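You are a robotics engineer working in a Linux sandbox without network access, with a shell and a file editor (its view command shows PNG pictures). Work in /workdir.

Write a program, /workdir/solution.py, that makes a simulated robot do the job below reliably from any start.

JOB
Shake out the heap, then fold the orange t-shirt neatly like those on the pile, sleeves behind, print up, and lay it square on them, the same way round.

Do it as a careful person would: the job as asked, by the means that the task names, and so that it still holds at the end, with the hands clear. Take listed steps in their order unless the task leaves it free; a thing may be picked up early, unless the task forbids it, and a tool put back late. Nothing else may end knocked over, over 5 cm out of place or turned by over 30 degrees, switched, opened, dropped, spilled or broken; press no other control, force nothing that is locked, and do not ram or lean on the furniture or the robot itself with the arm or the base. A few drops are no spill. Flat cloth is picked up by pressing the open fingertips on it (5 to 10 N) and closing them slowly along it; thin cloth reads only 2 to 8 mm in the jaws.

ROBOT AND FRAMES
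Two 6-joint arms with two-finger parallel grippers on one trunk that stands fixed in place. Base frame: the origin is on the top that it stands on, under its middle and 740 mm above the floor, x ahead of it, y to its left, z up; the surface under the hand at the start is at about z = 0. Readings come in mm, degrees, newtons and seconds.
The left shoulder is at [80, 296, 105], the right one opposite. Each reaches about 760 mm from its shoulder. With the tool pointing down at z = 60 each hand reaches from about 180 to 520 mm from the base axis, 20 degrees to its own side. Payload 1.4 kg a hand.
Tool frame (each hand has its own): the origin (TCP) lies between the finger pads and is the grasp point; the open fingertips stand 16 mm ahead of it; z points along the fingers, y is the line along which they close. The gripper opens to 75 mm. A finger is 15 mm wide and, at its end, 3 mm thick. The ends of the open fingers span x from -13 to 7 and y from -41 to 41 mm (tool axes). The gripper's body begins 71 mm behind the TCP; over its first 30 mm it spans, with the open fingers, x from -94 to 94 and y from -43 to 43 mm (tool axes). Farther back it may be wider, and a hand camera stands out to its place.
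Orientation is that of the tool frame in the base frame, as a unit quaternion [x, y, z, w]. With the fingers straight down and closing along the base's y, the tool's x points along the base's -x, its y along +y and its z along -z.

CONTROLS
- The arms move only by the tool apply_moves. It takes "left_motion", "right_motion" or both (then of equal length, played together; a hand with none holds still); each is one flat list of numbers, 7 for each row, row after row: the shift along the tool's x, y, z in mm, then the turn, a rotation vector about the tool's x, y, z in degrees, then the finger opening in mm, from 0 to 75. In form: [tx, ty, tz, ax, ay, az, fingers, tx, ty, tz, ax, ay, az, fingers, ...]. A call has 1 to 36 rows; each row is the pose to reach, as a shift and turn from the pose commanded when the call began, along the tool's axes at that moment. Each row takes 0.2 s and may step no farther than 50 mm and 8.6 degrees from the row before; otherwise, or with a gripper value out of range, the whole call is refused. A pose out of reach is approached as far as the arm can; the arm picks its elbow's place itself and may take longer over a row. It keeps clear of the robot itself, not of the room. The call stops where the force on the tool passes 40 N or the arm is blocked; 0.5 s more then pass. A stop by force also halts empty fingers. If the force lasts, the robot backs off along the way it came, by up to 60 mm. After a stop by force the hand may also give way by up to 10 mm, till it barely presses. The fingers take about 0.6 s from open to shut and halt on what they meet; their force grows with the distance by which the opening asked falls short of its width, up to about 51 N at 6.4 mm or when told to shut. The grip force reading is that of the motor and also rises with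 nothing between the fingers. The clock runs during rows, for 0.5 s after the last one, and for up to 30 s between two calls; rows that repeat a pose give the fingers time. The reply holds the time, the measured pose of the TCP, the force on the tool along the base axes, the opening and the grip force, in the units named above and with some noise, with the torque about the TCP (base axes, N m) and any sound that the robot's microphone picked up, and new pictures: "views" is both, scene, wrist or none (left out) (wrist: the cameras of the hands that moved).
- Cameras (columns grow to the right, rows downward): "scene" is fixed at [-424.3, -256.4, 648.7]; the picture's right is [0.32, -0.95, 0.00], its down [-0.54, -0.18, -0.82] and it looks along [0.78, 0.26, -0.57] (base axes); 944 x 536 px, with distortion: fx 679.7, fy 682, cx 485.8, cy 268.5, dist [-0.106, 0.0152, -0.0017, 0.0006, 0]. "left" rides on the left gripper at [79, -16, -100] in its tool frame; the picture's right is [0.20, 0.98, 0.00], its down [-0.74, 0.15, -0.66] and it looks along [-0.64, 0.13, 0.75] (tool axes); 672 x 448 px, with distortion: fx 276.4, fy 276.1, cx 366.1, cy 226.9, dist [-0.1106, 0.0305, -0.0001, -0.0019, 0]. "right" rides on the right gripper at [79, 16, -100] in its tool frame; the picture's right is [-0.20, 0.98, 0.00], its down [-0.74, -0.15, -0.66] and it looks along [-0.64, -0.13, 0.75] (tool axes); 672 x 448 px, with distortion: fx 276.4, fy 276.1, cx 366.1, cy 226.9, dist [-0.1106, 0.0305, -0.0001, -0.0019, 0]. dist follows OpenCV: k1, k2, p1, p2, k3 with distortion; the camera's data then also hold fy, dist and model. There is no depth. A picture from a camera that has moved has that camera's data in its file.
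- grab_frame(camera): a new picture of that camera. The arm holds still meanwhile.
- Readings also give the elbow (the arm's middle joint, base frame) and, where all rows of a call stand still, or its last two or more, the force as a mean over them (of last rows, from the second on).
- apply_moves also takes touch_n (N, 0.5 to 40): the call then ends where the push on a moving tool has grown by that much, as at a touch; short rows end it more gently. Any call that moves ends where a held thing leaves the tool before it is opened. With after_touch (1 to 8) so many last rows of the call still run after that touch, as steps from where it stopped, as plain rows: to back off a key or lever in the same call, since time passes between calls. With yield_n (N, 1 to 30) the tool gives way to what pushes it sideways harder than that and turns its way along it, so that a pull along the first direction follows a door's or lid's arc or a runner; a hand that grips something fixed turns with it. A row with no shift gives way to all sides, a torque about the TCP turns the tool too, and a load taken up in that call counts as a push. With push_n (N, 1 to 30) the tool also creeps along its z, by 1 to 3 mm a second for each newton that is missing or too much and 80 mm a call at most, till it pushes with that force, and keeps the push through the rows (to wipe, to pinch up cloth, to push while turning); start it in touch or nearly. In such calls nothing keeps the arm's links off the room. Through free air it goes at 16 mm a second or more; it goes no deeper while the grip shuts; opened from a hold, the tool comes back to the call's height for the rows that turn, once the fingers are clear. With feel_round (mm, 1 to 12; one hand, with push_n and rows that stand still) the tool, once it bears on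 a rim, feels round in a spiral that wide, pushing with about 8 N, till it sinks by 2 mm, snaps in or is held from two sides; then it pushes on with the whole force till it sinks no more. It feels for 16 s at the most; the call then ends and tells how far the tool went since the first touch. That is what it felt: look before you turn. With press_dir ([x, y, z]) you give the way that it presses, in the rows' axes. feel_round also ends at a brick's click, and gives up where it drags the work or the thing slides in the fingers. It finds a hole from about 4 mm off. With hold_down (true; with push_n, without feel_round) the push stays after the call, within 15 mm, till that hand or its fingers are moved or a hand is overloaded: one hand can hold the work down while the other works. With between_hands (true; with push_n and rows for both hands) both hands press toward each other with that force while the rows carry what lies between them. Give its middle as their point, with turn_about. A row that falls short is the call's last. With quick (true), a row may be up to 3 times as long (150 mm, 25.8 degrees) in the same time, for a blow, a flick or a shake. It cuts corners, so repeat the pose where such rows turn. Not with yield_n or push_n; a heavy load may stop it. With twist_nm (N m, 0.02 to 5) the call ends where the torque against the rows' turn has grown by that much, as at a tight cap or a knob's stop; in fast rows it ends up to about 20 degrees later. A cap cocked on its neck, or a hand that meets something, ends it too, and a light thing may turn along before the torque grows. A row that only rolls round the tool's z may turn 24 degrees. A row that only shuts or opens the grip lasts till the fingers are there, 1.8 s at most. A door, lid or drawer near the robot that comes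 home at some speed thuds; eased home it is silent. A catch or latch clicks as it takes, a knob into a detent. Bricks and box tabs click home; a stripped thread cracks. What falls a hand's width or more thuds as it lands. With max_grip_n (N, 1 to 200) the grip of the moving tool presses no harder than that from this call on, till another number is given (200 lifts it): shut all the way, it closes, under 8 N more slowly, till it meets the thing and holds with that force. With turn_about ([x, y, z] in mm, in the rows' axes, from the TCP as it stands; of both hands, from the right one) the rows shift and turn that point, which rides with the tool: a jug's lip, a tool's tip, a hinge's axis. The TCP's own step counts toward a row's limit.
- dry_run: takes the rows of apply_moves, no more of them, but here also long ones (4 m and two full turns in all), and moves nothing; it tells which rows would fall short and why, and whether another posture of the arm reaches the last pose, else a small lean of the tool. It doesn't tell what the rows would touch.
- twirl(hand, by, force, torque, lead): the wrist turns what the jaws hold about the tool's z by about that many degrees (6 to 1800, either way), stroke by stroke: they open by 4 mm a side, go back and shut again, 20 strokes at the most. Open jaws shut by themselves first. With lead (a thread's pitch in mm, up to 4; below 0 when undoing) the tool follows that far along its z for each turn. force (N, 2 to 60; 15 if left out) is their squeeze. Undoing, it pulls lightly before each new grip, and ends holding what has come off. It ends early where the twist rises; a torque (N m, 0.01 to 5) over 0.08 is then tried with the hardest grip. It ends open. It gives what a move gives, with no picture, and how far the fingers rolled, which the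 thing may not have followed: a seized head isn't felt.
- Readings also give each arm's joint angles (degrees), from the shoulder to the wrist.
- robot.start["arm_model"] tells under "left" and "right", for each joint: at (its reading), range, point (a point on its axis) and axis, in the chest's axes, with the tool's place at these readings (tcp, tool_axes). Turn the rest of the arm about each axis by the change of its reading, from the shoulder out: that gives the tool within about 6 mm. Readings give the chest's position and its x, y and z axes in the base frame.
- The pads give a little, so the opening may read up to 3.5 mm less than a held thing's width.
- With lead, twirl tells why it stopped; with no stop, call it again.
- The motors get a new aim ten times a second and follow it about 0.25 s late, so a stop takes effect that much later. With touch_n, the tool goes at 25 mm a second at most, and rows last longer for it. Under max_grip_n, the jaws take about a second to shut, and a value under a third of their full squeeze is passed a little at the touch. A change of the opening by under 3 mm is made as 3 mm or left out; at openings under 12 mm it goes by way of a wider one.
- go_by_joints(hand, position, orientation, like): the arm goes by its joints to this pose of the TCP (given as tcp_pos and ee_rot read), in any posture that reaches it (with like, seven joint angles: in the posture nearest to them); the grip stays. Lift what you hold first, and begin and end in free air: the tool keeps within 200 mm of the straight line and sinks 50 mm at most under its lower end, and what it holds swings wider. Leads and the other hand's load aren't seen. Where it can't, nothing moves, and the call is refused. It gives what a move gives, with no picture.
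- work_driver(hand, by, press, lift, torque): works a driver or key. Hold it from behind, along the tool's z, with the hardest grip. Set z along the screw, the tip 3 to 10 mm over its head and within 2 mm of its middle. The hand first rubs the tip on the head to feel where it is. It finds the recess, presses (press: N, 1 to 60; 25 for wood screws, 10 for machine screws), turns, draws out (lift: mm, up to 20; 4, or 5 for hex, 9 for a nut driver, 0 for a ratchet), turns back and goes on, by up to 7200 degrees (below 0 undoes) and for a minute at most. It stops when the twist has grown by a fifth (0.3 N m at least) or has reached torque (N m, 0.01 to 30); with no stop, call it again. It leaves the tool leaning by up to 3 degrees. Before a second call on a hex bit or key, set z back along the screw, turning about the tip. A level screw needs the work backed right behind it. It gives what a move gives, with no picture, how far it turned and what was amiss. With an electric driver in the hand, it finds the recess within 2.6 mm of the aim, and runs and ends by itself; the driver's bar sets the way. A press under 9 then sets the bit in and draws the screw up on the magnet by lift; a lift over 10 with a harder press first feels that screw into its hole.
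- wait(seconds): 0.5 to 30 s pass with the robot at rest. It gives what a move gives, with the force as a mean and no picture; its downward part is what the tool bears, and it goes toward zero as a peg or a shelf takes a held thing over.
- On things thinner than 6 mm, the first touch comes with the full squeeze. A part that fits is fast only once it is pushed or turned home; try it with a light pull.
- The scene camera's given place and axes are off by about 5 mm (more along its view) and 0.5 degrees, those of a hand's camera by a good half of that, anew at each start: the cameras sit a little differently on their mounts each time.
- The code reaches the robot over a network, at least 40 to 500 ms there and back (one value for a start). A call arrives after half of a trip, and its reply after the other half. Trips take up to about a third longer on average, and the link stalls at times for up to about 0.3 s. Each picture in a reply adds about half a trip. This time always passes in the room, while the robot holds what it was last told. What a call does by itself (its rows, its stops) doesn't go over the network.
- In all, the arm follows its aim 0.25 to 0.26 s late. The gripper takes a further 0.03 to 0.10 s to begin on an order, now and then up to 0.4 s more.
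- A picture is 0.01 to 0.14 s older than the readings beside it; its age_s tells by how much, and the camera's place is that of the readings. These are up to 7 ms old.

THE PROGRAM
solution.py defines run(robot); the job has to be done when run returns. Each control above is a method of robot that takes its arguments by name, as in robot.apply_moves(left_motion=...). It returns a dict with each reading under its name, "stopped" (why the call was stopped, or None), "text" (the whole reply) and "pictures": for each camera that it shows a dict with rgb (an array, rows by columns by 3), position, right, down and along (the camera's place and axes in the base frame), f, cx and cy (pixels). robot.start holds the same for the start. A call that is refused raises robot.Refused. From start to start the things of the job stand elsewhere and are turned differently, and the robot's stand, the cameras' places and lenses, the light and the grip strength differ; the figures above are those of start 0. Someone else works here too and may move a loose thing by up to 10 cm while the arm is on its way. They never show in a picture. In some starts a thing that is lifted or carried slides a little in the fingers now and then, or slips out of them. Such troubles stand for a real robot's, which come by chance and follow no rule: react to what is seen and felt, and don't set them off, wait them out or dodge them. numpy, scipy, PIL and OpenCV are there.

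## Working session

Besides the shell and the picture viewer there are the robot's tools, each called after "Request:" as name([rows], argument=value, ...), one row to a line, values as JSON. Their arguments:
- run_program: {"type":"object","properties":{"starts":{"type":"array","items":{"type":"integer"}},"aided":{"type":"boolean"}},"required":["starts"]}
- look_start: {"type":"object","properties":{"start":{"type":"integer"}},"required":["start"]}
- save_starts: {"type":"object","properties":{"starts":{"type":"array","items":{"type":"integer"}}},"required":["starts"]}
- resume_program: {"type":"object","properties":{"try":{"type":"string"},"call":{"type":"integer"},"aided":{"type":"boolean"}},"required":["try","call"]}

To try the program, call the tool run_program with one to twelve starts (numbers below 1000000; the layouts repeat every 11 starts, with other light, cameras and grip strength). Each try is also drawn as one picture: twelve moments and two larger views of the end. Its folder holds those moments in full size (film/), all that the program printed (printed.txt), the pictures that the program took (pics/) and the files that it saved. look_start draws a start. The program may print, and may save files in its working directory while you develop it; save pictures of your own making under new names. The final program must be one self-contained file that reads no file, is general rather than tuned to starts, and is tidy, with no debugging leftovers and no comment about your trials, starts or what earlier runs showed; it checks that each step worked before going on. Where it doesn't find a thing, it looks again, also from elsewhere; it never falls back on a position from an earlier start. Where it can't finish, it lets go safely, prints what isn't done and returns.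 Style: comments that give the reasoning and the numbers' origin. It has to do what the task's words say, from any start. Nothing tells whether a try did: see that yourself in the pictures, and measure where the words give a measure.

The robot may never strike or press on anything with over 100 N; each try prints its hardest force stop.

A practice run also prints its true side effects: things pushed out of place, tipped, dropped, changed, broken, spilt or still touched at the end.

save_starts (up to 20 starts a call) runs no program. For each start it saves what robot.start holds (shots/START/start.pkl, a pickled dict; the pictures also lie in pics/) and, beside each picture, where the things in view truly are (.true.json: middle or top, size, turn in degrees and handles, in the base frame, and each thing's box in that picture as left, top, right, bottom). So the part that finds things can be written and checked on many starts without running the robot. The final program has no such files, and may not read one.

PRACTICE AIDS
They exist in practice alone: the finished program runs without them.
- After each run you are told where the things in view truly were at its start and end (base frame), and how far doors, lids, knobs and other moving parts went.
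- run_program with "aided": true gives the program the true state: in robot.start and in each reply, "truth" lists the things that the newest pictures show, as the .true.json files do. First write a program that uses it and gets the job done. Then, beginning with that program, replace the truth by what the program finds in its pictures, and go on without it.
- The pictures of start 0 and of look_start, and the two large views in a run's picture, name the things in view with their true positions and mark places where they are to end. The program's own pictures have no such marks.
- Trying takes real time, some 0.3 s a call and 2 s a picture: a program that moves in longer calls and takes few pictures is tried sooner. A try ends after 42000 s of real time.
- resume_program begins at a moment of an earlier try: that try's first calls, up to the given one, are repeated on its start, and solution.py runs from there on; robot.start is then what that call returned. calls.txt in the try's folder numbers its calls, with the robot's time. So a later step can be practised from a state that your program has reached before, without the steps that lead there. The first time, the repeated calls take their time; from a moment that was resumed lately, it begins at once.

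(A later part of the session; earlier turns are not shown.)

```bash
cd /workdir; cat src/c_look.py; cat src/e_spread.py
```

```text
# ---------------------------------------------------------------- the shirt from above

TABLE = Grid((-40, 470), (-480, 480), 2.0)

# The shirt's top edge from shoulder to shoulder, measured on it lying flat: mm along and across.
YOKE = np.array([[np.interp(abs(b), [0, 30, 50, 58, 115], [-15, -11, 0, -8, -38]), b] for b in range(-105, 106, 7)])


def biggest(mask):
    labels, count = ndimage.label(mask)
    return labels == 1 + np.bincount(labels.ravel())[1:].argmax() if count else mask


def left_of(u):
    """The direction a quarter turn to the left."""
    return np.asarray(u)[..., ::-1] * [-1.0, 1.0]


def redness(picture, points):
    """About 0 on wood and 1 on the orange cloth; NaN where the picture can't tell."""
    logs = picture.sample(picture.logs(), points)
    tint = blur(chroma(logs), 0.7) - picture.wood
    # The cloth exceeds the wood by 0.35 in log(R/G) and 0.22 in log(G/B); clipped red leaves the second.
    score = np.where(logs[..., 0] < np.log(246), tint[..., 0] / 0.35, np.maximum(tint[..., 0] / 0.35, tint[..., 1] / 0.22))
    grey = (tint.sum(-1) < -0.22) & ~morph(tint.sum(-1) < -0.6, cv2.MORPH_DILATE, 3)        # the robot, or a wall
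    grey = morph(morph(grey, cv2.MORPH_OPEN, 2), cv2.MORPH_DILATE, 1)
    return np.where((picture.sample(picture.free, points) > 0) & ~grey, score, np.nan)


def blueness(picture, points):
    """Over 0.5 on the pile's top, which exceeds the wood by 0.75 in log(B/R); the robot and the walls reach 0.5."""
    logs = picture.sample(picture.logs(), points)
    excess = (picture.wood - blur(chroma(logs), 0.7)).sum(-1) + 0.15 * (logs[..., 2] > np.log(250))
    return np.where(picture.sample(picture.free, points) > 0, excess - 0.08, np.nan)


class Sight:
    """A shirt's outline, put together from several pictures, as if it all lay at the height z."""

    def __init__(self, pictures, room, z=3.0, grid=TABLE, colour=redness):
        self.grid, self.pictures, self.z = grid, pictures, z
        x, y = grid.xy[..., 0], grid.xy[..., 1]
        # Raised cloth hides table behind it, so a spot is cloth only if no camera sees wood there.
        score = np.fmin.reduce([colour(p, grid.at(z)) for p in pictures])
        self.known = np.isfinite(score)
        nearest = ndimage.distance_transform_edt(~self.known, return_distances=False, return_indices=True)
        on_table = (x < room.far + 5) & (y < room.left + 15) & (y > room.right - 15)
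        cloth = morph((score[tuple(nearest)] > 0.5) & on_table, cv2.MORPH_OPEN, 1)
        self.mask = ndimage.binary_fill_holes(biggest(morph(cloth, cv2.MORPH_CLOSE, 2)))
        self.area = self.mask.sum() * grid.cell ** 2
        if self.area < 4000:
            raise Trouble("the %s is not to be seen on the table" % ("orange shirt" if colour is redness else "pile"))
        self.centre = grid.xy[self.mask].mean(0)
        contour = max(cv2.findContours(self.mask.astype(np.uint8), cv2.RETR_EXTERNAL, cv2.CHAIN_APPROX_NONE)[0], key=len)
        self.outline = grid.to_xy(contour[:, 0, ::-1])
        self.unseen = self.outline[~self.known[contour[:, 0, 1], contour[:, 0, 0]]]
        self.depth = grid.cell * (ndimage.distance_transform_edt(self.mask) - ndimage.distance_transform_edt(~self.mask))

    def inward(self, point, radius=35.0):
        """The way into the cloth from a point on its outline."""
        near = self.mask & (np.linalg.norm(self.grid.xy - point, axis=-1) < radius)
        return unit(self.grid.xy[near].mean(0) - point) if near.any() else unit(self.centre - point)

    def farthest(self, way):
        return self.outline[(self.outline @ way).argmax()]

    def fill(self, points):
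        """The share of cloth within 30 mm: a half on a straight edge, a quarter at a square corner."""
        patch = disc(30 / self.grid.cell).astype(np.float32)
        return self.grid.read(cv2.filter2D(self.mask.astype(np.float32), -1, patch / patch.sum()), np.asarray(points))

    def corner(self, merit):
        """The point of the outline with the best merit (mm); a square corner gets 25 mm more than an edge."""
        return self.outline[(merit - 100 * self.fill(self.outline)).argmax()]

    def ends(self):
        """The two points of the outline that lie farthest apart, the one to the left first."""
        some = self.outline[::2]
        i, j = np.unravel_index(np.linalg.norm(some[:, None] - some, axis=-1).argmax(), (len(some),) * 2)
        return (some[i], some[j]) if some[i][1] > some[j][1] else (some[j], some[i])

    def border(self, start, way):
        """Where the cloth ends for good, going from this point in this direction."""
        ray = start + np.arange(0, 400.0)[:, None] * way
        on = np.flatnonzero(self.grid.read(self.depth, ray) > 0)
        if not len(on):
            raise Trouble("the cloth is not where it should be")
        return ray[on[-1]]

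    def misfit(self, points):
        """The mean distance of rows of points from the outline; no point counts for more than 12 mm."""
        return np.minimum(np.abs(self.grid.read(self.depth, points)), 12).mean(-1)

    def yoke(self, toward, shape=YOKE):
        """The middle between the collar's tips, the way that the collar points, and the misfit."""
        best = np.array([*self.farthest(toward), heading(toward)])
        for reach_mm, reach_deg in ((84, 20), (8, 4)):
            poses = best + np.array(list(itertools.product(*[np.linspace(-r, r, n) for r, n in (
                (reach_mm, 29), (reach_mm, 29), (reach_deg, 9))])))
            along = direction(poses[:, 2]).T[:, None]
            misfit = self.misfit(poses[:, None, :2] + shape[:, :1] * along + shape[:, 1:] * left_of(along))
            best = poses[misfit.argmin()]
        return best[:2], direction(best[2]), misfit.min()

    def hem(self, headings=range(0, 360, 2), widths=(235, 305)):
        """The best straight end with two square corners: its middle, outward way, width and misfit."""
        best = (None, None, 0.0, 12.0)
        for u in direction(np.array(headings)).T:
            a, b = self.outline @ u, self.outline @ left_of(u)
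            edge = np.median(a[a > a.max() - 16])
            flanks = b[(a < edge - 25) & (a > edge - 70)]
            if len(flanks) and widths[0] < np.ptp(flanks) < widths[1]:
                low, high = np.median(flanks[flanks < flanks.min() + 16]), np.median(flanks[flanks > flanks.max() - 16])
                shape = [(edge, t) for t in np.linspace(low + 20, high - 20, 14)]
                shape += [(edge - t, side) for t in (22, 36, 50, 64) for side in (low, high)]
                misfit = self.misfit(np.array(shape) @ [u, left_of(u)])
                if misfit < best[3]:
                    best = (edge * u + (low + high) / 2 * left_of(u), u, high - low, misfit)
        return best

    def emblem(self):
        """The middle and the area of the print, which is about three times as bright in blue as the cloth."""
        points, pale = self.grid.at(self.z), []
        for p in self.pictures:
            blue, seen = p.sample(p.logs()[..., 2], points), self.mask & (p.sample(p.free, points) > 0)
            if seen.sum() > 500:
                pale.append(np.where(seen, blue - np.median(blue[seen]) > 0.62, np.nan))
        seen = np.isfinite(pale)
        share = np.nansum(pale, 0) / np.maximum(seen.sum(0), 1)
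        blob = ndimage.binary_fill_holes(biggest(morph((share > 0.4) & (self.depth > 6), cv2.MORPH_OPEN, 2)))
        return (self.grid.xy[blob].mean(0) if blob.any() else None), blob.sum() * self.grid.cell ** 2


class Box:
    """The smallest rectangle round a folded shirt; `up` is that side's way which is nearest to the given one."""

    def __init__(self, sight, up=None):
        xy = sight.grid.xy[sight.mask]

        def bounds(u):
            return np.percentile(xy @ np.array([u, left_of(u)]).T, [1, 99], axis=0)

        ways = direction((0 if up is None else heading(up)) + np.arange(-45, 45, 1.0)).T
        self.up = min(ways, key=lambda u: np.prod(np.ptp(bounds(u), axis=0)))
        if up is None:
            # The shoulders slope, so the outline stays farthest from the corners at the collar's end.
            ways = direction(heading(self.up) + np.arange(0, 360, 90)).T
            self.up = min(ways, key=lambda u: sum(sight.grid.read(sight.depth, np.array(
                [[bounds(u)[1, 0], b] for b in bounds(u)[:, 1]]) @ [u, left_of(u)])))
        low, high = bounds(self.up)
        self.centre, self.size = (low + high) / 2 @ [self.up, left_of(self.up)], (high - low) / 0.98 + 3
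        self.fill = sight.area / np.prod(self.size)

    def corners(self):
        return self.centre + np.array([[-1, -1], [-1, 1], [1, 1], [1, -1]]) * self.size / 2 @ [self.up, left_of(self.up)]


def table_ends(pictures, grid, axis):
    """The coordinates along this axis at which most pictures show a straight edge, or none shows wood.

    Colour alone won't do, since wooden furniture may stand next to the table."""
    points, steps, foreign, seen = grid.at(0), 0, 0, 10
    for p in pictures:
        logs = p.sample(p.logs(), points)
        pile = morph(morph(blueness(p, points) > 0.6, cv2.MORPH_OPEN, 5), cv2.MORPH_DILATE, 8)
        clear = (p.sample(p.free, points) > 0) & ~pile
        clear = np.roll(clear, 2, axis) & np.roll(clear, -2, axis)
        step = np.abs(np.roll(logs, 2, axis) - np.roll(logs, -2, axis)).max(-1) > 0.12
        steps, seen = steps + (clear & step).sum(1 - axis), seen + clear.sum(1 - axis)
        foreign = foreign + (clear & ~bare_wood(p, grid)[1] & (logs[..., 0] < np.log(250))).sum(1 - axis)
    return grid.xy[..., axis].mean(1 - axis)[(steps > 0.66 * seen) | (foreign > 0.85 * seen) | (seen < 25)]


def measure_room(pictures, room):
    """Sets the room's bounds at the table's first edges beyond the arms; an edge is felt 4 mm before its middle."""
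    x = table_ends(pictures, Grid((300, 600), (-400, 400), 3.0), 0)
    room.far = x[x > 340].min(initial=600) + 4
    y = table_ends(pictures, Grid((130, room.far - 12), (-900, 900), 3.0), 1)
    room.left, room.right = y[y > 380].min(initial=900) + 4, y[y < -380].max(initial=-900) - 4


# ---------------------------------------------------------------- shaking out

# The shirt, measured lying flat (mm): its body's width, and from the collar's tips to the print's middle.
BODY, PRINT_DOWN = 280.0, 126.0
PATIENCE = 1800.0           # seconds after which the shirt is not taken up again: some eighty handlings


class Flat:
    """What is seen of the hem, and of the yoke at the other end if the shirt lies open."""

    def __init__(self, sight):
        self.sight = sight
        self.hem, self.down, self.width, self.hem_misfit = sight.hem(widths=(240, 305))
        self.open = self.face_up = False
        if self.hem_misfit > 4.6 or sight.area < 72000:
            return
        # Either shoulder may be tucked under. A flat yoke fits to 2 or 3 mm, a crumpled one to 4 or more.
        self.top, self.up, misfit = min((sight.yoke(-self.down, YOKE[side * YOKE[:, 1] <= 70]) for side in (1, -1)),
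                                        key=lambda fit: fit[2])
        emblem, area = sight.emblem()
        # The whole print covers 4000 mm2; a pleat may hide much of it.
        self.face_up = area > 500 and np.linalg.norm(self.top - PRINT_DOWN * self.up - emblem) < 45
        self.open = misfit < 3.7 and (self.top - self.hem) @ self.up > 270 and (self.face_up or area <= 500)
        log('  flat: yoke %.1f print %.0f up %s length %.0f' % (misfit, area, self.face_up, (self.top - self.hem) @ self.up))  #D

    def at_shoulder(self, across):
        """A place to pinch on the shoulder, so far to the left of the collar's middle."""
        start = self.top - 100 * self.up + across * left_of(self.up)
        return self.sight.border(start, self.up) - 20 * self.up

    def at_hem(self, across):
        """A place to pinch on the hem, so far to the same side.

        It is measured from the nearer side edge; but an edge along the wall was held, and may be folded."""
        left = -left_of(self.down)
        side = -np.sign(left[0]) if abs(left[0]) > 0.7 else np.sign(across)
        aside = np.clip(side * (self.width - BODY) / 2 + across, 12 - self.width / 2, self.width / 2 - 12)
        return self.sight.border(self.hem - 45 * self.down + aside * left, self.down) - 18 * self.down


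class Spreader(Hands):
    """Gets from a heap to a shirt that lies flat and print up."""

    bite = 17.0         # how far from the outline a corner is pinched

    def best_grasps(self, grasps, turning=0.0):
        """The grasps, with either hand turned a little where it can't otherwise get there."""
        found = []
        for turns in sorted(itertools.product((0, 35, -35), repeat=len(grasps)), key=np.count_nonzero):
            tried = {h: (spot, closing + t) for (h, (spot, closing)), t in zip(grasps.items(), turns)}
            found.append((self.pinch_postures(tried, turning)[1] + 50 * np.count_nonzero(turns), tried))
            if found[-1][0] < 150:
                break
        return min(found, key=lambda f: f[0])

    def within_reach(self, spot):
        """The nearest place that is clear of the mast and of the wall."""
        return np.array([np.clip(spot[0], 100, self.room.far - 42), spot[1]])

    def corner_grasp(self, sight, corner):
        way = sight.inward(corner)
        return self.within_reach(corner + self.bite * way), heading(way) + 90

    def pair(self, grasps):
        return dict(zip(HANDS, sorted(grasps, key=lambda g: -g[0][1])))

    def floor(self, spot):
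        """The height of what lies under the cloth here; None where that changes too near for a pinch."""
        return 0.0

    def take(self, sight, point):
        """Pinches the shirt at the outline's point nearest to this one that a hand can get at. Returns that hand."""
        for corner in [point] + sorted(sight.outline[::12], key=lambda p: np.linalg.norm(p - point)):
            spot, closing = self.corner_grasp(sight, corner)
            if self.floor(spot) is None or sight.grid.read(sight.depth, spot[None]) < 4:
                continue
            for h in sorted(HANDS, key=lambda h: -SIDE[h] * spot[1]):
                cost, grasp = self.best_grasps({h: (spot, closing)})
                if cost < 200:
                    show(sight, 'take', [spot], spy=self.robot)  #D
                    self.pinch(grasp, hover=90, floor=self.floor(spot))
                    return h
        raise Trouble("no hand can get at the shirt")

    def spread_by(self, sight, corners):
        """Draws the shirt taut between two corners and lays it down with the rest trailing toward the wall."""
        grasps = self.best_grasps(self.pair([self.corner_grasp(sight, c) for c in corners]))[1]
        show(sight, 'spread', [g[0] for g in grasps.values()], spy=self.robot)  #D
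        self.pinch(grasps)
        line = Line(self)
        line.hang(290, 370, 445)
        log('span', line.span)  #D
        x, far = np.interp(line.span, [260, 440], [135, 185]), self.room.far - 50       # a long line has to clear the arms' feet
        line.lay([(far, 370), (far, 300), (x + 10, 90), (x, 14)])

    def lay_lengthwise(self, sight, grasps):
        """Hangs the shirt by one end and lays it away from the robot.

        It is longer than the table is deep, so a pleat below the print takes up the rest."""
        grasps = self.best_grasps(self.pair(grasps))[1]
        show(sight, 'hem', [g[0] for g in grasps.values()], spy=self.robot)  #D
        self.pinch(grasps, opening=36)
        line, length = Line(self), 365.0
        line.hang(280, length + 35, BODY + 5)
        log('span', line.span)  #D
        self.shake(HANDS, 1)
        near, far = 122.0, self.room.far - 62
        back = (length - 5 - (far - near)) / 2          # the pleat is three layers thick
        turn_at = near + 0.6 * length
        line.lay([(near, length), (near + 60, length - 60), (turn_at, 0.4 * length),
                  (turn_at - back, 0.4 * length - back), (far, 10)])

    def lay_crosswise(self, flat, at_shoulder, at_hem):
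        """Hangs the shirt by a line along it, so far from its middle, and lays it down turned over.

        It is laid away from the robot with its collar to the leading hand's side, and what lay beyond the line ends on top."""
        side = SIDE[self.lead]
        closing, turning = heading(flat.up) + 90, wrap(90 * side - heading(flat.up))
        grasps = {self.lead: (self.within_reach(flat.at_shoulder(side * at_shoulder)), closing),
                  OTHER[self.lead]: (self.within_reach(flat.at_hem(side * at_hem)), closing)}
        cost, grasps = self.best_grasps(grasps, turning)
        show(flat.sight, 'side%d' % at_shoulder, [g[0] for g in grasps.values()], [flat.top + YOKE @ [flat.up, left_of(flat.up)]], spy=self.robot); log('cost', cost)  #D
        self.pinch(grasps, opening=34 if at_shoulder < 110 else 28, turning=turning)
        line, depth = Line(self), BODY / 2 + at_shoulder
        line.hang(260, depth + 110, 362)
        log('span', line.span)  #D
        self.shake(HANDS, 1, 60)
        # The lower sleeve hangs 80 mm below the body. It touches first, and has to trail from then on.
        # The shift along the table shares the stretch to the shirt's two ends fairly between the arms.
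        line.lay([(95, depth + 86), (180, depth - 20), (self.room.far - 61, 10)], 28 * side)

    def trailing_corners(self, sight, spread):
        """Two corners to go on with, and whether they look like the ends of a hem.

        They are those on the wall's side. Where only one trails after a spread, or a sleeve does,
        the other is that end of the spread line which is farther from it."""
        x, y = sight.outline.T
        ends = [sight.corner(side * y - 1000 * (x > x.min() + 110)) for side in (1, -1)]
        start = max(x.max() - 130, max(ends[0][0], ends[1][0]) + 35 if spread else 0)
        if x.max() < start + 25:
            return None, False
        corners = [sight.corner(sight.outline @ unit([1.2, side]) - 1000 * (x < start)) for side in (1, -1)]
        gap = np.linalg.norm(corners[0] - corners[1])
        # A trailing sleeve leaves a notch at the armpit; the hem's end has none.
        trailing = sight.outline[x > start].astype(np.float32)
        notch = max(cv2.pointPolygonTest(cv2.convexHull(trailing), tuple(map(float, p)), True) for p in trailing)
        log('  notch %.0f gap %.0f' % (notch, gap), 100 * sight.fill(corners))  #D
        if 235 < gap < 310 and notch < 17 and abs(corners[0][0] - corners[1][0]) < 95:
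            return corners, True
        if np.ptp(x) > 255 and gap > 150:
            return corners, False
        tip = max(corners, key=lambda corner: corner[0])
        return [tip, max(ends, key=lambda end: np.linalg.norm(end - tip))], False

    def shake_out(self):
        """Hanging from any point, a shirt's lowest point is a corner; held by two corners it shows others.

        That leads from corner to corner to the hem, by which the whole shirt can be laid flat."""
        done, tail = [], None           # the steps since the shirt last hung from one hand, and the side it trailed to
        while self.reply["time"] < PATIENCE:
            sight = self.find_shirt()
            flat, ends, last = Flat(sight), sight.ends(), done[-1] if done else None
            length = np.linalg.norm(ends[0] - ends[1])
            corners, hem_like = self.trailing_corners(sight, last == "spread") if last in ("spread", "lengthwise", "crosswise") else (None, False)
            log('  after', last, 'hem %.1f W %.0f area %.0f ends %.0f' % (flat.hem_misfit, flat.width, sight.area, length), hem_like)  #D
            if flat.open and flat.face_up:
                return flat
            fresh = done[-2:] != ["lengthwise"] * 2 and done.count("lengthwise") < 4
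            if time.time() - T0 > LIMIT: raise SystemError('wall limit')  #D
            try:
                if flat.open and done.count("crosswise") < 3:
                    self.lay_crosswise(flat, 128, 128)
                    done.append("crosswise")
                elif flat.hem_misfit < (3.6 if last in (None, "trail") else 4.6) and sight.area > 50000 and fresh:
                    self.lay_lengthwise(sight, [(self.within_reach(flat.at_hem(a)), heading(flat.down)) for a in (118, -118)])
                    done.append("lengthwise")
                elif hem_like and fresh:
                    self.lay_lengthwise(sight, [self.corner_grasp(sight, c) for c in corners])
                    done.append("lengthwise")
                elif corners and done.count("spread") < 5 or last == "trail" and length > (385 if len(done) == 1 else 340):
                    self.spread_by(sight, corners or ends)
                    done.append("spread")
                else:
                    merit = SIDE[tail] * sight.outline[:, 1] if last == "trail" else np.linalg.norm(sight.outline - sight.centre, axis=1)
                    h = self.take(sight, sight.corner(merit))
                    self.trail(h)
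                    done, tail = done + ["trail"] if last == "trail" else ["trail"], OTHER[h]
                self.bite = Spreader.bite
            except Missed:
                log('MISSED')  #D
                self.bite += 9
                if self.bite > 40:
                    done, self.bite = [], Spreader.bite
            except Trouble:
                log('TROUBLE', traceback.format_exc().splitlines()[-1])  #D
                tail = self.put_down()
                done = ["trail"] if tail else []
        raise Trouble("the shirt could not be laid flat")

    def put_down(self):
        """Lays down whatever the hands still hold. Returns the side to which it trails from one hand, if it does."""
        self.anchor()
        holding = [h for h in HANDS if self.arms[h].grip == 0 and self.holds(h)]
        idle = [h for h in HANDS if h not in holding]
        if idle:
            self.move({**{h: self.raised(h, max(self.arms[h].tip()[2], 80)) for h in idle}, "grip": 30.0})
        if len(holding) == 1:
            self.move({idle[0]: PARKED, "grip": OPEN})
            try:
                self.trail(holding[0])
                return idle[0]
            except Trouble:
                self.anchor()
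        if holding:
            self.move({h: self.natural(h, (240, SIDE[h] * 130), 70) for h in holding})
            self.release(holding)
        return None
```

```bash
cd /workdir; cat src/d_hands.py
```

```text
# ---------------------------------------------------------------- handling cloth

# Joint postures; the arms mirror each other, so one list does for both.
SURVEY = np.array([7.0, -20, 97, 83, 46, 102])      # camera 440 mm over the table's middle, looking down
PARKED = np.array([-2.0, -30, 100, 82, 90, 0])      # out of the other arm's way
LOOKOUTS = np.array([[22.0, -8, 92, 84, 90, -60], [-5, -14, 102, 64, 90, 50]])      # the wrist rolled either way

SCOOP_TILT = 40.0       # as flat as the hand can lie before its body meets the table


class Hands(Mover):
    """Looks at cloth, pinches it, and carries it."""

    def __init__(self, robot):
        super().__init__(robot)
        self.wood = {}              # the table's colour, by camera
        self.eyes = HANDS           # the hands whose cameras are of use
        self.lead = "right"         # the hand on the side where the table is longer, and the pile can wait

    def settle_in(self):
        """Looks over the table from several postures, to learn its colour, its ends and the arms' errors."""
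        pictures = [self.picture(camera, data) for camera, data in self.robot.start["pictures"].items()]
        for q in (*LOOKOUTS, SURVEY):
            self.go(dict.fromkeys(HANDS, q), {"hold": HANDS, "rows": 2})
            pictures += [self.picture(h) for h in HANDS]
        pictures.append(self.picture("scene"))
        for camera in (*HANDS, "scene"):
            own = [p for p in pictures if (p.hand or "scene") == camera]
            self.wood[camera] = wood_colour(own)
            for p in own:
                p.wood = self.wood[camera]
        glare = {h: np.mean([(p.rgb[..., 0] > 250)[p.free > 0].mean() for p in pictures if p.hand == h]) for h in HANDS}
        self.eyes = [h for h in HANDS if glare[h] < max(0.55, min(glare.values()) + 0.01)]
        if calibrate(pictures, self.arms) < 50:
            raise Trouble("the cameras show too little of the table to guide the hands")
        measure_room(pictures, self.room)
        self.lead = "left" if self.room.left > -self.room.right else "right"
        log('calib', self.room.far, self.room.left, self.room.right, glare, self.eyes); save_state(self, pictures)  #D
        return [p for p in pictures if p.hand in (*self.eyes, None)]

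    def picture(self, camera, data=None):
        data = data or self.grab(camera)
        hand = camera if camera in HANDS else None
        p = Picture(data, hand, self.joints(hand) if hand else None)
        if hand:
            tcp, axes, _ = self.arms[hand].true_pose(p.q)
            p.place, p.axes = self.arms[hand].lens(tcp[0], axes[0])
        balls = [self.arms[h].balls(self.joints(h))[:9 if h == hand else None] for h in HANDS]
        p.free, p.wood = unhidden(p, np.vstack(balls + [self.room.fixed[:4]])), self.wood.get(camera)
        return p

    def grab(self, camera):
        reply = self.robot.grab_frame(camera=camera)
        self.reply = {**self.reply, **reply}
        return reply["pictures"][camera]

    def go(self, *steps, **options):
        """A move that is to run to its end. Where the robot won't follow, the rest is planned more cautiously."""
        why = self.move(*steps, **options)
        for self.room.caution in (8.0, 20.0):
            if why == "out of reach":
                self.anchor()
                why = self.move({key: value for step in steps for key, value in step.items()})
        self.room.caution = 0.0
        if why:
            raise Trouble("a move was cut short: " + why)

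    def natural(self, h, xy, z, yaw=None):
        """An easy pose at this place: leaning away from the arm's base the more the higher it is.

        With `yaw` the hand rolls, as far as it can, to close square to that heading."""
        outward = heading(np.asarray(xy) - self.arms[h].base)
        roll = 0.0 if yaw is None else np.clip(outward - yaw, -108, 108)
        return xyz(xy, z), tool(outward, np.interp(z, [80, 380, 540], [0, 50, 85])) @ turn([0, 0, roll])

    def yaw(self, h):
        """The hand's heading, square to its closing line, counted on from the arm's own without a wrap."""
        arm = self.arms[h]
        outward = heading(arm.tip()[:2] - arm.base)
        return outward + wrap(heading(arm.orientation()[:, 1]) - 90 - outward)

    def travel(self, goal, grip):
        """Takes empty hands to these postures: together, or one after the other where that keeps them apart."""
        def crowding(steps):
            q, worst = {h: self.arms[h].q for h in HANDS}, 0.0
            for step in steps:
                path = {h: np.linspace(q[h], step.get(h, q[h]), 12) for h in HANDS}
                read = {h: self.arms[h].read_pose(path[h])[2] for h in HANDS}
                worst += sum(self.arms[h].crowding(path[h], self.arms[h].true_pose(path[h])[2], read[h], read[OTHER[h]]).max(1).sum()
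                             for h in HANDS)
                q = {**q, **step}
            return worst + 20 * len(steps)

        orders = [[goal]] + [[{h: goal[h]}, goal] for h in goal] + [[{OTHER[h]: PARKED}, {h: goal[h]}, goal] for h in goal]
        self.go(*[{**step, "grip": grip} for step in min(orders, key=crowding)])

    def look_at(self, target, height=340.0, offset=(0, 0)):
        """A picture of the target from about so high over it, and so far to the side."""
        h = max(self.eyes, key=lambda h: SIDE[h] * target[1])
        arm = self.arms[h]
        lens_at = arm.lens_at + arm.mount_shift
        ray = turn(arm.mount_turn) @ arm.lens_axes @ unit([0, -0.42, 1.0])      # clear of the hand's own fingers

        def task(tcp, axes):
            place = tcp + axes @ lens_at
            return np.hstack([300 * (axes @ ray - unit(target - place)), (place - target - xyz(offset, height)) * [0.3, 0.3, 0.5]])

        outward = heading(target[:2] - arm.base)
        found = [self.solve({h: task}, {h: np.array([-SIDE[h] * outward, -20, 100, 80, 90, roll]), OTHER[h]: PARKED})
                 for roll in (-90, 0, 90)]
        self.travel(min(found, key=lambda f: f[1])[0], OPEN)
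        self.robot.wait(seconds=0.5)
        return self.picture(h)

    def survey(self, z=3.0):
        """The shirt as both hands see it from above, with further looks at what is hidden from there."""
        self.travel(dict.fromkeys(HANDS, SURVEY), OPEN)
        self.robot.wait(seconds=0.5)
        pictures = [self.picture(h) for h in self.eyes]
        if len(pictures) == 1:
            pictures.append(self.look_at(xyz((260, -80 * SIDE[self.eyes[0]]), 0), 400))
        for _ in range(2):
            sight = Sight(pictures, self.room, z)
            hidden = sight.unseen[sight.unseen[:, 0] > 90]          # nearer than that, no hand can pinch anyway
            if len(hidden) < 8:
                break
            spot = hidden[np.linalg.norm(hidden - sight.centre, axis=1).argmin()]
            pictures.append(self.look_at(xyz(spot, 0)))
        self.anchor()
        return Sight(pictures, self.room, z)

    def inspect(self, spot, z, colour):
        """A close look from above, from more sides where a part of the outline is hidden."""
        pictures = []
        for offset in ((45, 20), (-50, -20), (0, 60)):
            pictures.append(self.look_at(xyz(spot, z), 340, offset))
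            if len(self.eyes) == 1:
                pictures.append(self.picture("scene"))
            grid = Grid((spot[0] - 260, spot[0] + 260), (spot[1] - 260, spot[1] + 260), 2.0)
            sight = Sight(pictures, self.room, z, grid, colour)
            if len(pictures) > 1 and len(sight.unseen) < 25 and np.linalg.norm(sight.centre - spot) < 70:
                break
            spot = sight.centre
        self.anchor()
        return sight

    def search(self, guess, z, colour):
        """Yields close looks at what has this colour: first at the guessed place, then all along the table."""
        places = [np.array([230.0, y]) for y in np.linspace(self.room.right + 190, self.room.left - 190, 4)]
        for spot in [guess] + sorted(places, key=lambda place: abs(place[1] - guess[1])):
            try:
                yield self.inspect(spot, z, colour)
            except Trouble:
                self.anchor()

    def find_shirt(self):
        try:
            return self.survey()
        except Trouble:
            self.anchor()
        for sight in self.search(np.array([230.0, 560 * SIDE[self.lead]]), 10, redness):
            return sight
        raise Trouble("the orange shirt is not to be seen on the table")

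    def pinch_postures(self, grasps, turning=0.0):
        """The best postures for {hand: (spot, heading along which it closes)}, and their cost.

        Of a hand's two ways round, that one is preferred which leaves room for `turning` afterwards."""
        choices, parked = [], dict.fromkeys(HANDS, PARKED)
        for h, (spot, closing) in grasps.items():
            yaw = heading(spot - self.arms[h].base)
            # Each hand is first placed alone, leaning away from the other, so that they meet from their own sides.
            away = unit(spot - np.mean([s for s, _ in grasps.values()], 0))
            lean = turn(15 * np.cross([0, 0, 1], xyz(away, 0)))
            choices.append([(h, reach(xyz(spot, 0), tool(yaw + roll), (1.5, 0.2, 0.4)),
                             self.solve({h: reach(xyz(spot, 0), lean @ tool(yaw + roll))},
                                        {**parked, h: np.array([-SIDE[h] * yaw, 5, 115, 50, 90, np.clip(SIDE[h] * roll, -110, 110)])})[0][h],
                             0.01 * (yaw + roll + turning + 35 * SIDE[h]) ** 2)
                            for roll in wrap(closing + np.array([90, 270]) - yaw) if abs(roll) < 130])
        found = []
        for choice in itertools.product(*choices):
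            q, cost = self.solve({h: task for h, task, _, _ in choice}, {**parked, **{h: seed for h, _, seed, _ in choice}})
            found.append((cost + sum(twist for _, _, _, twist in choice), q, cost))
        return min(found, key=lambda f: f[0])[1:]

    def plan(self, path):
        """The worst cost and the postures along a path of {hand: (tip, axes, firmness)}, with each hand either way round."""
        options, parked = [], dict.fromkeys(HANDS, PARKED)
        for h, (tip, axes, _) in path[0].items():
            outward, own = heading(tip[:2] - self.arms[h].base), []
            # Each hand is first placed alone, leaning away from the other, so that they meet from their own sides.
            away = unit(xyz(tip - path[0].get(OTHER[h], path[0][h])[0], 0))
            lean = turn(30 * np.cross([0, 0, 1], away))
            for flip in (turn([0, 0, 0]), turn([0, 0, 180])):
                roll = wrap(heading((axes @ flip)[:, 1]) - 90 - outward)
                if abs(roll) < 140:
                    seed = np.array([-SIDE[h] * outward, 5, 115, 50, 90, np.clip(SIDE[h] * roll, -110, 110)])
                    own.append((h, flip, self.solve({h: reach(tip, lean @ axes @ flip)}, {**parked, h: seed})[0][h]))
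            options.append(own)
        found = []
        for choice in itertools.product(*options):
            tasks = [{h: reach(step[h][0], step[h][1] @ flip, step[h][2]) for h, flip, _ in choice} for step in path]
            solved = [self.solve(tasks[0], {**parked, **{h: seed for h, _, seed in choice}})]
            for task in tasks[1:]:
                solved.append(self.solve(task, solved[-1][0]))
            # Hands this close together have many poor ways of wedging, so each posture is also tried from the next.
            for k in reversed(range(len(path) - 1)):
                solved[k] = min(solved[k], self.solve(tasks[k], solved[k + 1][0]), key=lambda f: f[1])
            found.append((max(cost for _, cost in solved), [q for q, _ in solved]))
            log('  plan', [round(cost) for _, cost in solved])  #D
        return min(found, key=lambda f: f[0], default=(np.inf, None))

    def approach(self, hands, q, z, grip):
        """Brings the empty hands to the height z over these postures; two hands come in from farther apart."""
        above = self.postures({h: self.raised(h, z, q[h]) for h in hands}, q)
        tips = {h: self.arms[h].tip(above[h]) for h in hands}
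        apart = {h: 45 * unit(tips[h] - tips.get(OTHER[h], tips[h])) + [0, 0, 25] for h in hands}
        self.travel(self.postures({h: (tips[h] + apart[h], self.arms[h].orientation(above[h])) for h in hands}, above), grip)
        self.go({**{h: above[h] for h in hands}, "straight": True})

    def follow(self, hands, postures, pace):
        self.go(*[{**{h: q[h] for h in hands}, "straight": True} for q in postures], pace=pace)

    def raised(self, h, z, q=None):
        """The hand's pose with its fingertips at another height."""
        arm = self.arms[h]
        return xyz(arm.tip(q), z), arm.orientation(q)

    def shut(self, hands, poses, opening):
        """Closes the jaws in a second, while the hands follow poses(share closed, extra depth)."""
        # Rows that only shut the grip wait for the fingers, so the push is varied a little from row to row.
        # Cloth that slips along a closing finger is reported as lost, which ends the call: then go on closing.
        for _ in range(4):
            done = 1 - max(self.arms[h].grip for h in hands) / opening
            shares = [share for share in (0.17, 0.34, 0.51, 0.68, 1.0) if share > done + 0.05 or share == 1]
            rows = [{**poses(share, 2.5 * (k % 2)), "grip": opening * (1 - share)} for k, share in enumerate(shares, 1)]
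            if not self.move(poses(done, 0), *rows, {**poses(1, 0), "rows": 2}):
                return
        raise Trouble("the fingers could not close on the cloth")

    def pinch(self, grasps, opening=40.0, hover=60.0, turning=0.0, floor=0.0):
        """Presses the open fingertips on the cloth with 7 N (the arm gives 1 mm a newton) and closes them."""
        q, cost = self.pinch_postures(grasps, turning)
        if cost > 900:
            raise Trouble("the hands can't get at the cloth there")
        self.travel(self.postures({h: self.raised(h, floor + hover, q[h]) for h in grasps}, q), opening)
        self.go({**{h: self.raised(h, floor + 14, q[h]) for h in grasps}, "pace": 0.6},
                {**{h: self.raised(h, floor - 4, q[h]) for h in grasps}, "rows": 2})
        level = {h: self.arms[h].tip(self.joints(h))[2] for h in grasps}
        log('level', level)  #D
        self.shut(grasps, lambda share, more: {h: self.raised(h, level[h] - 7 - more, q[h]) for h in grasps}, opening)
        if not all(self.holds(h) for h in grasps):
            self.release(list(grasps))
            raise Missed("a pinch took no cloth")

    def scoop(self, edges, onward, bite, opening, floor=0.0):
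        """Takes folded edges {hand: (spot, way in)}: the lower finger slides under and the upper one comes down.

        Returns the postures for `onward`, the path that is to follow."""
        def pose(h, axes, depth, z, gap):
            across = axes[:, 1] * np.sign(axes[2, 1])             # from the lower finger to the upper one
            return xyz(edges[h][0] + depth * edges[h][1], z) + (gap / 2 + 2) * across, axes

        cost, postures = self.plan([{h: (*pose(h, tilted(-inward, SCOOP_TILT), depth, floor, gap), (1.0, 0.5, 0.6)) for h, (_, inward) in edges.items()}
                                    for depth, gap in ((-14, opening), (bite, 0))] + onward)
        if cost > 900:
            raise Trouble("the hands can't get at the folded shirt")
        hands, axes = list(edges), {h: self.arms[h].orientation(postures[0][h]) for h in edges}

        def poses(depth, z, gap):
            return {h: pose(h, axes[h], depth, z[h] if isinstance(z, dict) else z, gap) for h in hands}

        self.approach(hands, postures[0], floor + 85, opening)
        self.go({**poses(-14, floor + 12, opening), "pace": 0.6}, {**poses(-14, floor - 3, opening), "rows": 2})
        level = {h: self.arms[h].tip(self.joints(h))[2] - pose(h, axes[h], 0, 0, opening)[0][2] for h in hands}
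        log('level', level)  #D
        self.go({**poses(bite - 6, {h: level[h] - 4 for h in hands}, opening), "rows": 4})
        self.shut(hands, lambda share, more: poses(bite - 6 * (1 - share), {h: level[h] - 3 - more for h in hands}, opening * (1 - share)), opening)
        if not all(self.holds(h, 3.0) for h in hands):         # four layers and more read over 3.5 mm
            self.withdraw(hands, 45.0)
            raise Missed("the fingers did not get round all layers")
        return postures[2:]

    def withdraw(self, hands, opening=26.0):
        """Lets go of a scooped edge: the fingers come out along themselves, and only then rise."""
        poses = {h: (self.arms[h].tip(), self.arms[h].orientation()) for h in hands}
        self.go(*[{**{h: (tip - back * xyz(unit(axes[:2, 2]), 0) + [0, 0, rise], axes) for h, (tip, axes) in poses.items()},
                   "grip": opening, "rows": 3} for back, rise in ((0, 7), (38, 16), (48, 90))])

    def holds(self, h, least=0.7):
        """Empty jaws read 0, and one doubled layer reads 2 mm."""
        return self.reply[h + "_opening"] > least

    def check_hold(self, hands):
        for h in hands:
            if not self.holds(h):
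                raise Trouble("the %s hand holds no cloth" % h)

    def release(self, hands, opening=30.0, away=(0, 0), height=70.0):
        tips = {h: self.arms[h].tip() for h in hands}
        self.go({**{h: self.raised(h, tips[h][2] + 7) for h in hands}, "grip": opening, "rows": 3},
                {**{h: (xyz(tips[h][:2] + away, tips[h][2] + height), self.arms[h].orientation()) for h in hands}, "pace": 0.7})

    def shake(self, hands, times=2, drop=100.0):
        top = {h: self.arms[h].q for h in hands}
        low = self.postures({h: self.raised(h, self.arms[h].tip()[2] - drop) for h in hands},
                            {h: self.arms[h].q for h in HANDS})
        self.go(*[{h: low[h] for h in hands}, top] * times, {**top, "rows": 2}, quick=True)

    def hoist(self, h, goal):
        """Lifts the shirt till it hangs free over the goal. The hand goes round its base, and rises early on a long way."""
        arm = self.arms[h]
        *here, z = arm.tip()
        ways = np.array([here, goal]) - arm.base
        polar, steps = np.array([[np.linalg.norm(way), heading(way)] for way in ways]), []
        for share in np.linspace(0, 1, 5):
            radius, bearing = (1 - share) * polar[0] + share * polar[1]
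            spot = np.minimum(arm.base + radius * direction(bearing), [self.room.far - 70, np.inf])
            risen = share * max(1.0, np.linalg.norm(ways[1] - ways[0]) / 300)
            steps.append({h: self.natural(h, spot, max(z, np.interp(risen, [0, 0.5, 1], [130, 350, 510])))})
        self.go(*steps)
        self.check_hold([h])

    def trail(self, h, x=255.0):
        """Lets the shirt hang from one hand, shakes it, and trails it out along the table."""
        self.hoist(h, (x, 0))
        self.shake([h])
        self.check_hold([h])
        self.go(*[{h: self.natural(h, (x, SIDE[h] * y), z)} for y, z in ((-170, 410), (30, 170), (215, 20))])
        self.check_hold([h])
        self.release([h])


class Line:
    """The stretch of cloth between the two hands; they turn with it, so that it isn't twisted."""

    def __init__(self, hands):
        self.hands = hands
        left, right = (hands.arms[h].tip()[:2] for h in HANDS)
        self.centre, self.span = (left + right) / 2, np.linalg.norm(left - right)
        self.heading = 90 + wrap(heading(left - right) - 90)
        self.skew = {h: hands.yaw(h) - self.heading for h in HANDS}

    def at(self, centre, z, along=90.0, span=None):
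        half = (span or self.span) / 2 * direction(along)
        return {h: self.hands.natural(h, np.asarray(centre) + SIDE[h] * half, z, along + self.skew[h]) for h in HANDS}

    def hang(self, x, z, longest):
        """Lifts the line, turns it parallel to the wall, and draws it taut."""
        hands, goal = self.hands, np.array([x, 0.0])
        self.span = min(self.span, longest) - 20
        hands.go({h: hands.raised(h, 45) for h in HANDS},
                 self.at(0.7 * self.centre + 0.3 * goal, 0.55 * z, 0.7 * self.heading + 27), self.at(goal, z))
        hands.check_hold(HANDS)
        hands.move(self.at(goal, z, span=longest), touch_n=4.0)
        self.span = np.linalg.norm(np.subtract(*[hands.arms[h].tip(hands.joints(h)) for h in HANDS])) - 4
        hands.go(self.at(goal, z))
        hands.check_hold(HANDS)

    def lay(self, path, y=0.0):
        """Takes the line through these points (x, z), with a pause for the swing at the first, and lets go."""
        steps = [{**self.at((x, y), z), "pace": 0.7} for x, z in path]
        self.hands.go(steps[0], {**steps[0], "rows": 2}, *steps[1:])
        self.hands.check_hold(HANDS)
        self.hands.release(HANDS)
```

```bash
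cd /workdir; cat src/f_pile.py src/h_job.py
```

```text
# ---------------------------------------------------------------- the pile

PILE_TOP = 41.0             # two folded shirts, from the parallax of their top

# The pushes to choose from: the course from the pile's heading, the length, and the turn on the way.
# Two fingertips 80 mm apart can steer the pile round a radius of 130 mm; 230 mm leaves a reserve.
PUSHES = np.array([(side, length, share * min(np.degrees(length / 230), 34))
                   for side in range(0, 360, 90) for length in range(25, 400, 15) for share in np.linspace(-1, 1, 7)])

# Points round the robot's foot plates, its shoulders' columns and its mast.
FEET = np.array([[x, side * y] for side in (1, -1) for x, y in (
    (20, 400), (60, 400), (100, 400), (100, 350), (116, 300), (100, 250), (100, 200), (60, 200), (20, 200), (40, 40), (55, 0))], float)


def along_arcs(pose, push, share=1.0):
    """Where these shares of these pushes take a pose (x, y, heading)."""
    side, length, bend = push[..., 0], share * push[..., 1], share * push[..., 2]
    chord, course = length * np.sinc(bend / 360.0), np.radians(pose[..., 2] + side + bend / 2)
    return np.stack([pose[..., 0] + chord * np.cos(course), pose[..., 1] + chord * np.sin(course), pose[..., 2] + bend], -1)


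class Pusher(Spreader):
    """Finds the pile, and slides it over the table with the open fingertips against its lowest shirt."""

    pile = None         # its pose when it was last seen
    half = None         # half its length and width
    load = None         # once the orange shirt hides the pile: its pose less the pile's

    def floor(self, spot):
        if self.half is None:
            return 0.0
        up = direction(self.pile[2])
        outside = (np.abs([up, left_of(up)] @ (spot - self.pile[:2])) - self.half).max()
        return 0.0 if outside > 45 else PILE_TOP if outside < -25 else None

    def find_pile(self, guess):
        """Looks for the pile near the guessed pose, and then elsewhere."""
        up = direction(guess[2]) if len(guess) > 2 else None
        # A folded shirt is rounded, and its outline from above lies about two thirds up.
        colour, z = (blueness, PILE_TOP - 9) if self.load is None else (redness, PILE_TOP + 24)
        for sight in self.search(guess[:2], z, colour):
            box = Box(sight, up)
            show_box(self, sight, box, 'pile', z)  #D
            if box.fill > 0.8 and 140 < box.size.min() and box.size.max() < 240:
                pose = np.r_[box.centre, wrap(heading(box.up))]
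                if self.load is None:
                    # The collar's low tips hardly count in the outline, which puts its middle 7 mm back.
                    self.pile, self.half = pose + xyz(7 * box.up, 0), box.size / 2 + [6, 3]
                else:
                    self.pile = pose - self.load
                return
        raise Trouble("the pile is not to be seen")

    def cramped(self, poses, sides, keep_off):
        """By how much the pile, or the hand behind it, lacks room or reach along each row of poses."""
        room, xy = self.room, poses[..., :2]
        up, course = (np.moveaxis(direction(poses[..., 2] + turned), 0, -1) for turned in (0, sides[:, None]))
        tips = xy - (self.half[sides.astype(int) // 90 % 2, None, None] + 7) * course
        # Upright, the hand's body stands 100 mm back from its fingertips, and 56 mm to each side.
        body, body_size = tips - 100 * course, 56 * np.abs(left_of(course))
        size = self.half[0] * np.abs(up) + self.half[1] * np.abs(left_of(up))
        high, low = np.maximum(xy + size, body + body_size), np.minimum(xy - size, body - body_size)
        misses = [high[..., 0] + 12 - room.far, high[..., 1] + 15 - room.left, room.right + 15 - low[..., 1], -45 - tips[..., 0]]
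        for point in np.vstack([FEET, keep_off]):
            misses.append(np.minimum(self.half[0] - np.abs(((point - xy) * up).sum(-1)),
                                     self.half[1] - np.abs(((point - xy) * left_of(up)).sum(-1))) + 6)
        radii = np.array([np.linalg.norm(tips - self.arms[h].base, axis=-1) for h in HANDS])
        return np.maximum(np.max(misses, 0).max(1), np.maximum(165 - radii, radii - 550).max(2).min(0))

    def push_postures(self, pose, push):
        """The worst cost, the hand and the postures for one push, from 22 mm short of the pile on."""
        poses = np.vstack([along_arcs(pose, np.array([push[0], -22, 0])),
                           along_arcs(pose, push, np.linspace(0, 1, 2 + int(push[1] / 60)))])
        courses, found = poses[:, 2] + push[0], []
        tips = poses[:, :2] - (self.half[int(push[0]) // 90 % 2] + 7) * direction(courses).T
        # The fingers lean toward the pile by 25 degrees, so that only their tips touch it; their backs slope by 20 more.
        for h, (face, lean) in itertools.product(HANDS, ((180, -25), (0, 45))):
            outward = heading(tips[0] - self.arms[h].base)
            roll = wrap(courses[0] + face - outward)
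            if abs(roll) > 135 or np.linalg.norm(tips - self.arms[h].base, axis=1).max() > 560:
                continue
            q = {OTHER[h]: PARKED, h: np.array([-SIDE[h] * outward, 5, 115, 50, 90, np.clip(SIDE[h] * roll, -110, 110)])}
            path, worst = [], 0.0
            for tip, course in zip(tips, courses):
                axes, upright = tool(course + face, lean), tool(course + face, lean - 25 * np.sign(lean))

                def task(tcp, now):
                    # The tips lie level and square to the course; the lean may go, but only down to upright.
                    across = now[:, :, 1] @ np.array([xyz(direction(course), 0), [0, 0, 1]]).T
                    return np.hstack([reach(xyz(tip, 10), axes, (0, 0.15, 0))(tcp, now), 200 * across,
                                      np.maximum(turn_between(upright, now)[:, 1:2] * np.sign(lean), 0)])

                q, cost = self.solve({h: task}, q)
                path, worst = path + [q], max(worst, cost)
            found.append((worst, h, path))
        return min(found, key=lambda f: f[0], default=(np.inf, None, None))

    def plan_push(self, goal, slack, keep_off):
        """The first push of the best route of up to three, or None if none is worth it; `slack` weighs x, y and heading."""
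        def miss(poses):
            return (((poses - goal) / slack) ** 2).sum(-1)

        effort = 1.6 + PUSHES[:, 1] / 500 + (PUSHES[:, 2] / 35) ** 2
        poses, spent, routes, found = self.pile[None], np.zeros(1), np.zeros((1, 0), int), []
        for depth in range(3):
            ends, costs = along_arcs(poses[:, None], PUSHES), spent[:, None] + effort
            # All first and second pushes are followed up, but only the promising last ones.
            order = np.argsort(costs + miss(ends) * (depth == 2), axis=None)[:40000 if depth == 2 else None]
            before, push = np.unravel_index(order, costs.shape)
            # The pile may start in a tight place; then it only must not get tighter.
            tight = [self.cramped(along_arcs(poses[before, None], PUSHES[push, None], shares), PUSHES[push, 0], keep_off)
                     for shares in (np.linspace(0, 1, 7), np.zeros(1))]
            free = tight[0] <= np.clip(tight[1], 0, 8 * (depth == 0)) + 1
            poses, spent, routes = ends[before, push][free], costs[before, push][free], np.c_[routes[before], push][free]
            found += [((spent + miss(poses))[i], routes[i]) for i in np.argsort(spent + miss(poses))[:3000]]
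            distinct = np.unique(np.round(poses / [14, 14, 5]), axis=0, return_index=True)[1]
            poses, spent, routes = poses[distinct], spent[distinct], routes[distinct]
        tried = {}

        def within_reach(pose, push):
            key = tuple(np.round(np.r_[pose, push] / [25, 25, 8, 1, 40, 10]))            # near pushes fare alike
            if key not in tried and len(tried) < 150:
                tried[key] = self.push_postures(pose, push)[0] < 120
            return tried.get(key, False)

        for cost, route in sorted(found, key=lambda f: f[0]):
            starts = itertools.accumulate(PUSHES[route], along_arcs, initial=self.pile)
            if cost < miss(self.pile) and all(itertools.starmap(within_reach, zip(starts, PUSHES[route]))):
                log('  push plan', *PUSHES[route], '%.1f' % cost, len(tried))  #D
                return PUSHES[route[0]]
        return None

    def push(self, push):
        _, h, path = self.push_postures(self.pile, push)
        arm, course = self.arms[h], direction(self.pile[2] + push[0])

        def beside(q, way, back, z):
            return {h: (xyz(arm.tip(q)[:2] - back * way, z), arm.orientation(q)), "pace": 0.6}

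        self.travel(self.postures({h: beside(path[0][h], course, 12, 130)[h]}, path[0]), OPEN)
        # The tips feel for the table and then keep clear of it: sliding on it tips first, they would jam.
        if not self.move(beside(path[0][h], course, 6, 14), {**beside(path[0][h], course, 6, -2), "rows": 2}):
            level = min(arm.tip(self.joints(h))[2], 8)
            log('level', level)  #D
            self.move(beside(path[0][h], course, 3, level + 13),
                      *[{**beside(q[h], course, 0, level + 13), "pace": 0.35} for q in path[1:]])
        shots(self, 'push')  #D
        self.anchor()
        self.go(*[beside(arm.q, direction(heading(course) + push[2]), 24, z) for z in (max(arm.tip()[2], 16), 130)])

    def slide(self, goal, slack, keep_off=np.zeros((0, 2))):
        """Slides the pile to the goal, and looks after each push where it has got to."""
        for _ in range(9):
            goal = np.array([*goal[:2], self.pile[2] + wrap(goal[2] - self.pile[2])])
            push = self.plan_push(goal, slack, keep_off) if np.linalg.norm((self.pile - goal) / slack) > 1.5 else None
            if push is None:
                break
            log('  expect', along_arcs(self.pile, push))  #D
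            self.push(push)
            self.find_pile(along_arcs(self.pile, push))
        log('SLID', self.pile, 'goal', goal)  #D
        if np.abs((self.pile - goal) / slack).max() > 2.3:
            raise Trouble("the pile could not be slid to its place")


# ---------------------------------------------------------------- the job

# The shirt is handled between the arms. Both hands can lay it on the pile only there, too, so the pile is
# slid in for that and back afterwards. Places are (x, y toward the leading hand's side).
STACKING, WAITING, READY, ASIDE, BEYOND = np.array([[288.0, 200], [295, 400], [170, -70], [250, -130], [230, 625]])


class Worker(Folder):
    """Takes the steps in their order, and starts afresh from the heap where one of them went wrong."""

    home = None         # the pose in which the pile is to be left

    def place(self, spot):
        return spot * [1, SIDE[self.lead]]

    def insist(self, step):
        """Looks and tries again where the fingers took nothing."""
        for _ in range(3):
            try:
                return step()
            except Missed:
                log('MISSED')  #D
        raise Trouble("the fingers keep missing the cloth")

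    def check_pile(self):
        """Looks at the pile afresh. If someone has moved it meanwhile, it is to end moved as much."""
        before = self.pile
        self.find_pile(before)
        if np.linalg.norm((self.pile - before)[:2]) > 35:
            self.home = self.home + self.pile - before
            log('PILE MOVED', self.pile - before)  #D

    def set_aside(self, spot):
        """Puts the shirt down in a heap at this place."""
        sight = self.find_shirt()
        h = self.take(sight, sight.corner(-np.linalg.norm(sight.outline - spot, axis=1)))
        self.hoist(h, spot)
        self.go(*[{h: self.natural(h, spot, z), "pace": 0.7} for z in (300, 60)])
        self.release([h])

    def make_room(self):
        """Slides the pile out from between the arms, if it is there, after taking the shirt off it and out of its way."""
        side = SIDE[self.lead]
        if abs(self.pile[1]) > WAITING[1] - 50:
            return
        in_the_way = side * (self.find_shirt().centre[1] - self.pile[1]) > 150
        self.insist(lambda: self.set_aside(self.place(BEYOND if in_the_way else ASIDE)))
        self.load = None
        self.find_pile(self.pile)
        self.slide([*self.place(WAITING), self.home[2]], np.array([20, 12, 20]))

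    def packet(self, up, on_pile=False):
        sight = self.inspect(self.pile[:2], PILE_TOP + 26, redness) if on_pile else self.survey(20)
        return Packet(sight, up, 2 * self.half + [0, 6])          # the pile's rounded sides make it look 6 mm narrower

    def fold(self):
        """Folds the shirt, and leaves it turned so that both hands can take it by its sides. Returns the packet."""
        side = SIDE[self.lead]
        # Each pinch gathers some cloth, and the fold comes 7 mm inside the place where the fingers took it.
        self.insist(lambda: self.lay_crosswise(self.shake_out(), self.half[1] + 6, self.half[1] - 2))
        self.insist(lambda: self.fold_near_side(Strip(self.survey(8), side)))
        self.insist(lambda: self.fold_in_half(Strip(self.survey(10), side)))
        self.insist(lambda: self.swing_round(self.packet(direction(-90 * side)), self.place(READY)))
        return self.packet(direction(-45 * side))

    def stack(self, packet):
        """Fetches the pile and lays the packet on it, and again if its edges are not within 20 mm of the pile's."""
        self.check_pile()
        self.slide([*self.place(STACKING), 0], np.array([9, 22, 9]), packet.corners())
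        self.insist(lambda: self.carry(self.packet(packet.up)))
        up = direction(self.pile[2])
        for again in (True, True, False):
            packet = self.packet(up, on_pile=True)
            extent = np.percentile((packet.sight.outline - self.pile[:2]) @ np.array([up, left_of(up)]).T, [1, 99], axis=0)
            load = np.r_[packet.centre - self.pile[:2], wrap(heading(packet.up) - self.pile[2])]
            log('STACK load', load, 'edges', np.abs(extent) - self.half - [0, 3])  #D
            if np.abs(np.abs(extent) - self.half - [0, 3]).max() < 20 and abs(load[2]) < 10:
                self.load = load
                return
            if again:
                self.insist(lambda: self.carry(packet, PILE_TOP))
        raise Trouble("the folded shirt does not lie square on the pile")

    def slide_home(self):
        self.slide(self.home, np.array([14, 14, 8]))

    def work(self):
        pictures = self.settle_in()
        try:
            guess = Sight(pictures, self.room, PILE_TOP, Grid((-60, 470), (-800, 800), 4.0), blueness).centre
        except Trouble:
            guess = self.place(WAITING)
        self.find_pile(guess)
        self.home = self.pile
        while True:
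            try:
                self.make_room()
                self.stack(self.fold())
                self.slide_home()
                self.packet(direction(self.pile[2]), on_pile=True)
                return
            except Trouble:
                log('REDO', traceback.format_exc().splitlines()[-1])  #D
                if self.reply["time"] > PATIENCE:
                    raise
                self.put_down()

    def leave(self):
        """After a failure: puts the shirt down and, if it can, the pile back."""
        self.put_down()
        if self.home is not None:
            self.slide_home()


def run(robot):
    worker = Worker(robot)
    for step in (worker.work, worker.leave):
        try:
            step()
            break
        except (Trouble, robot.Refused) as trouble:
            print("Not done:", trouble)
    worker.anchor()
    worker.move({**dict.fromkeys(HANDS, PARKED), "grip": OPEN})
```

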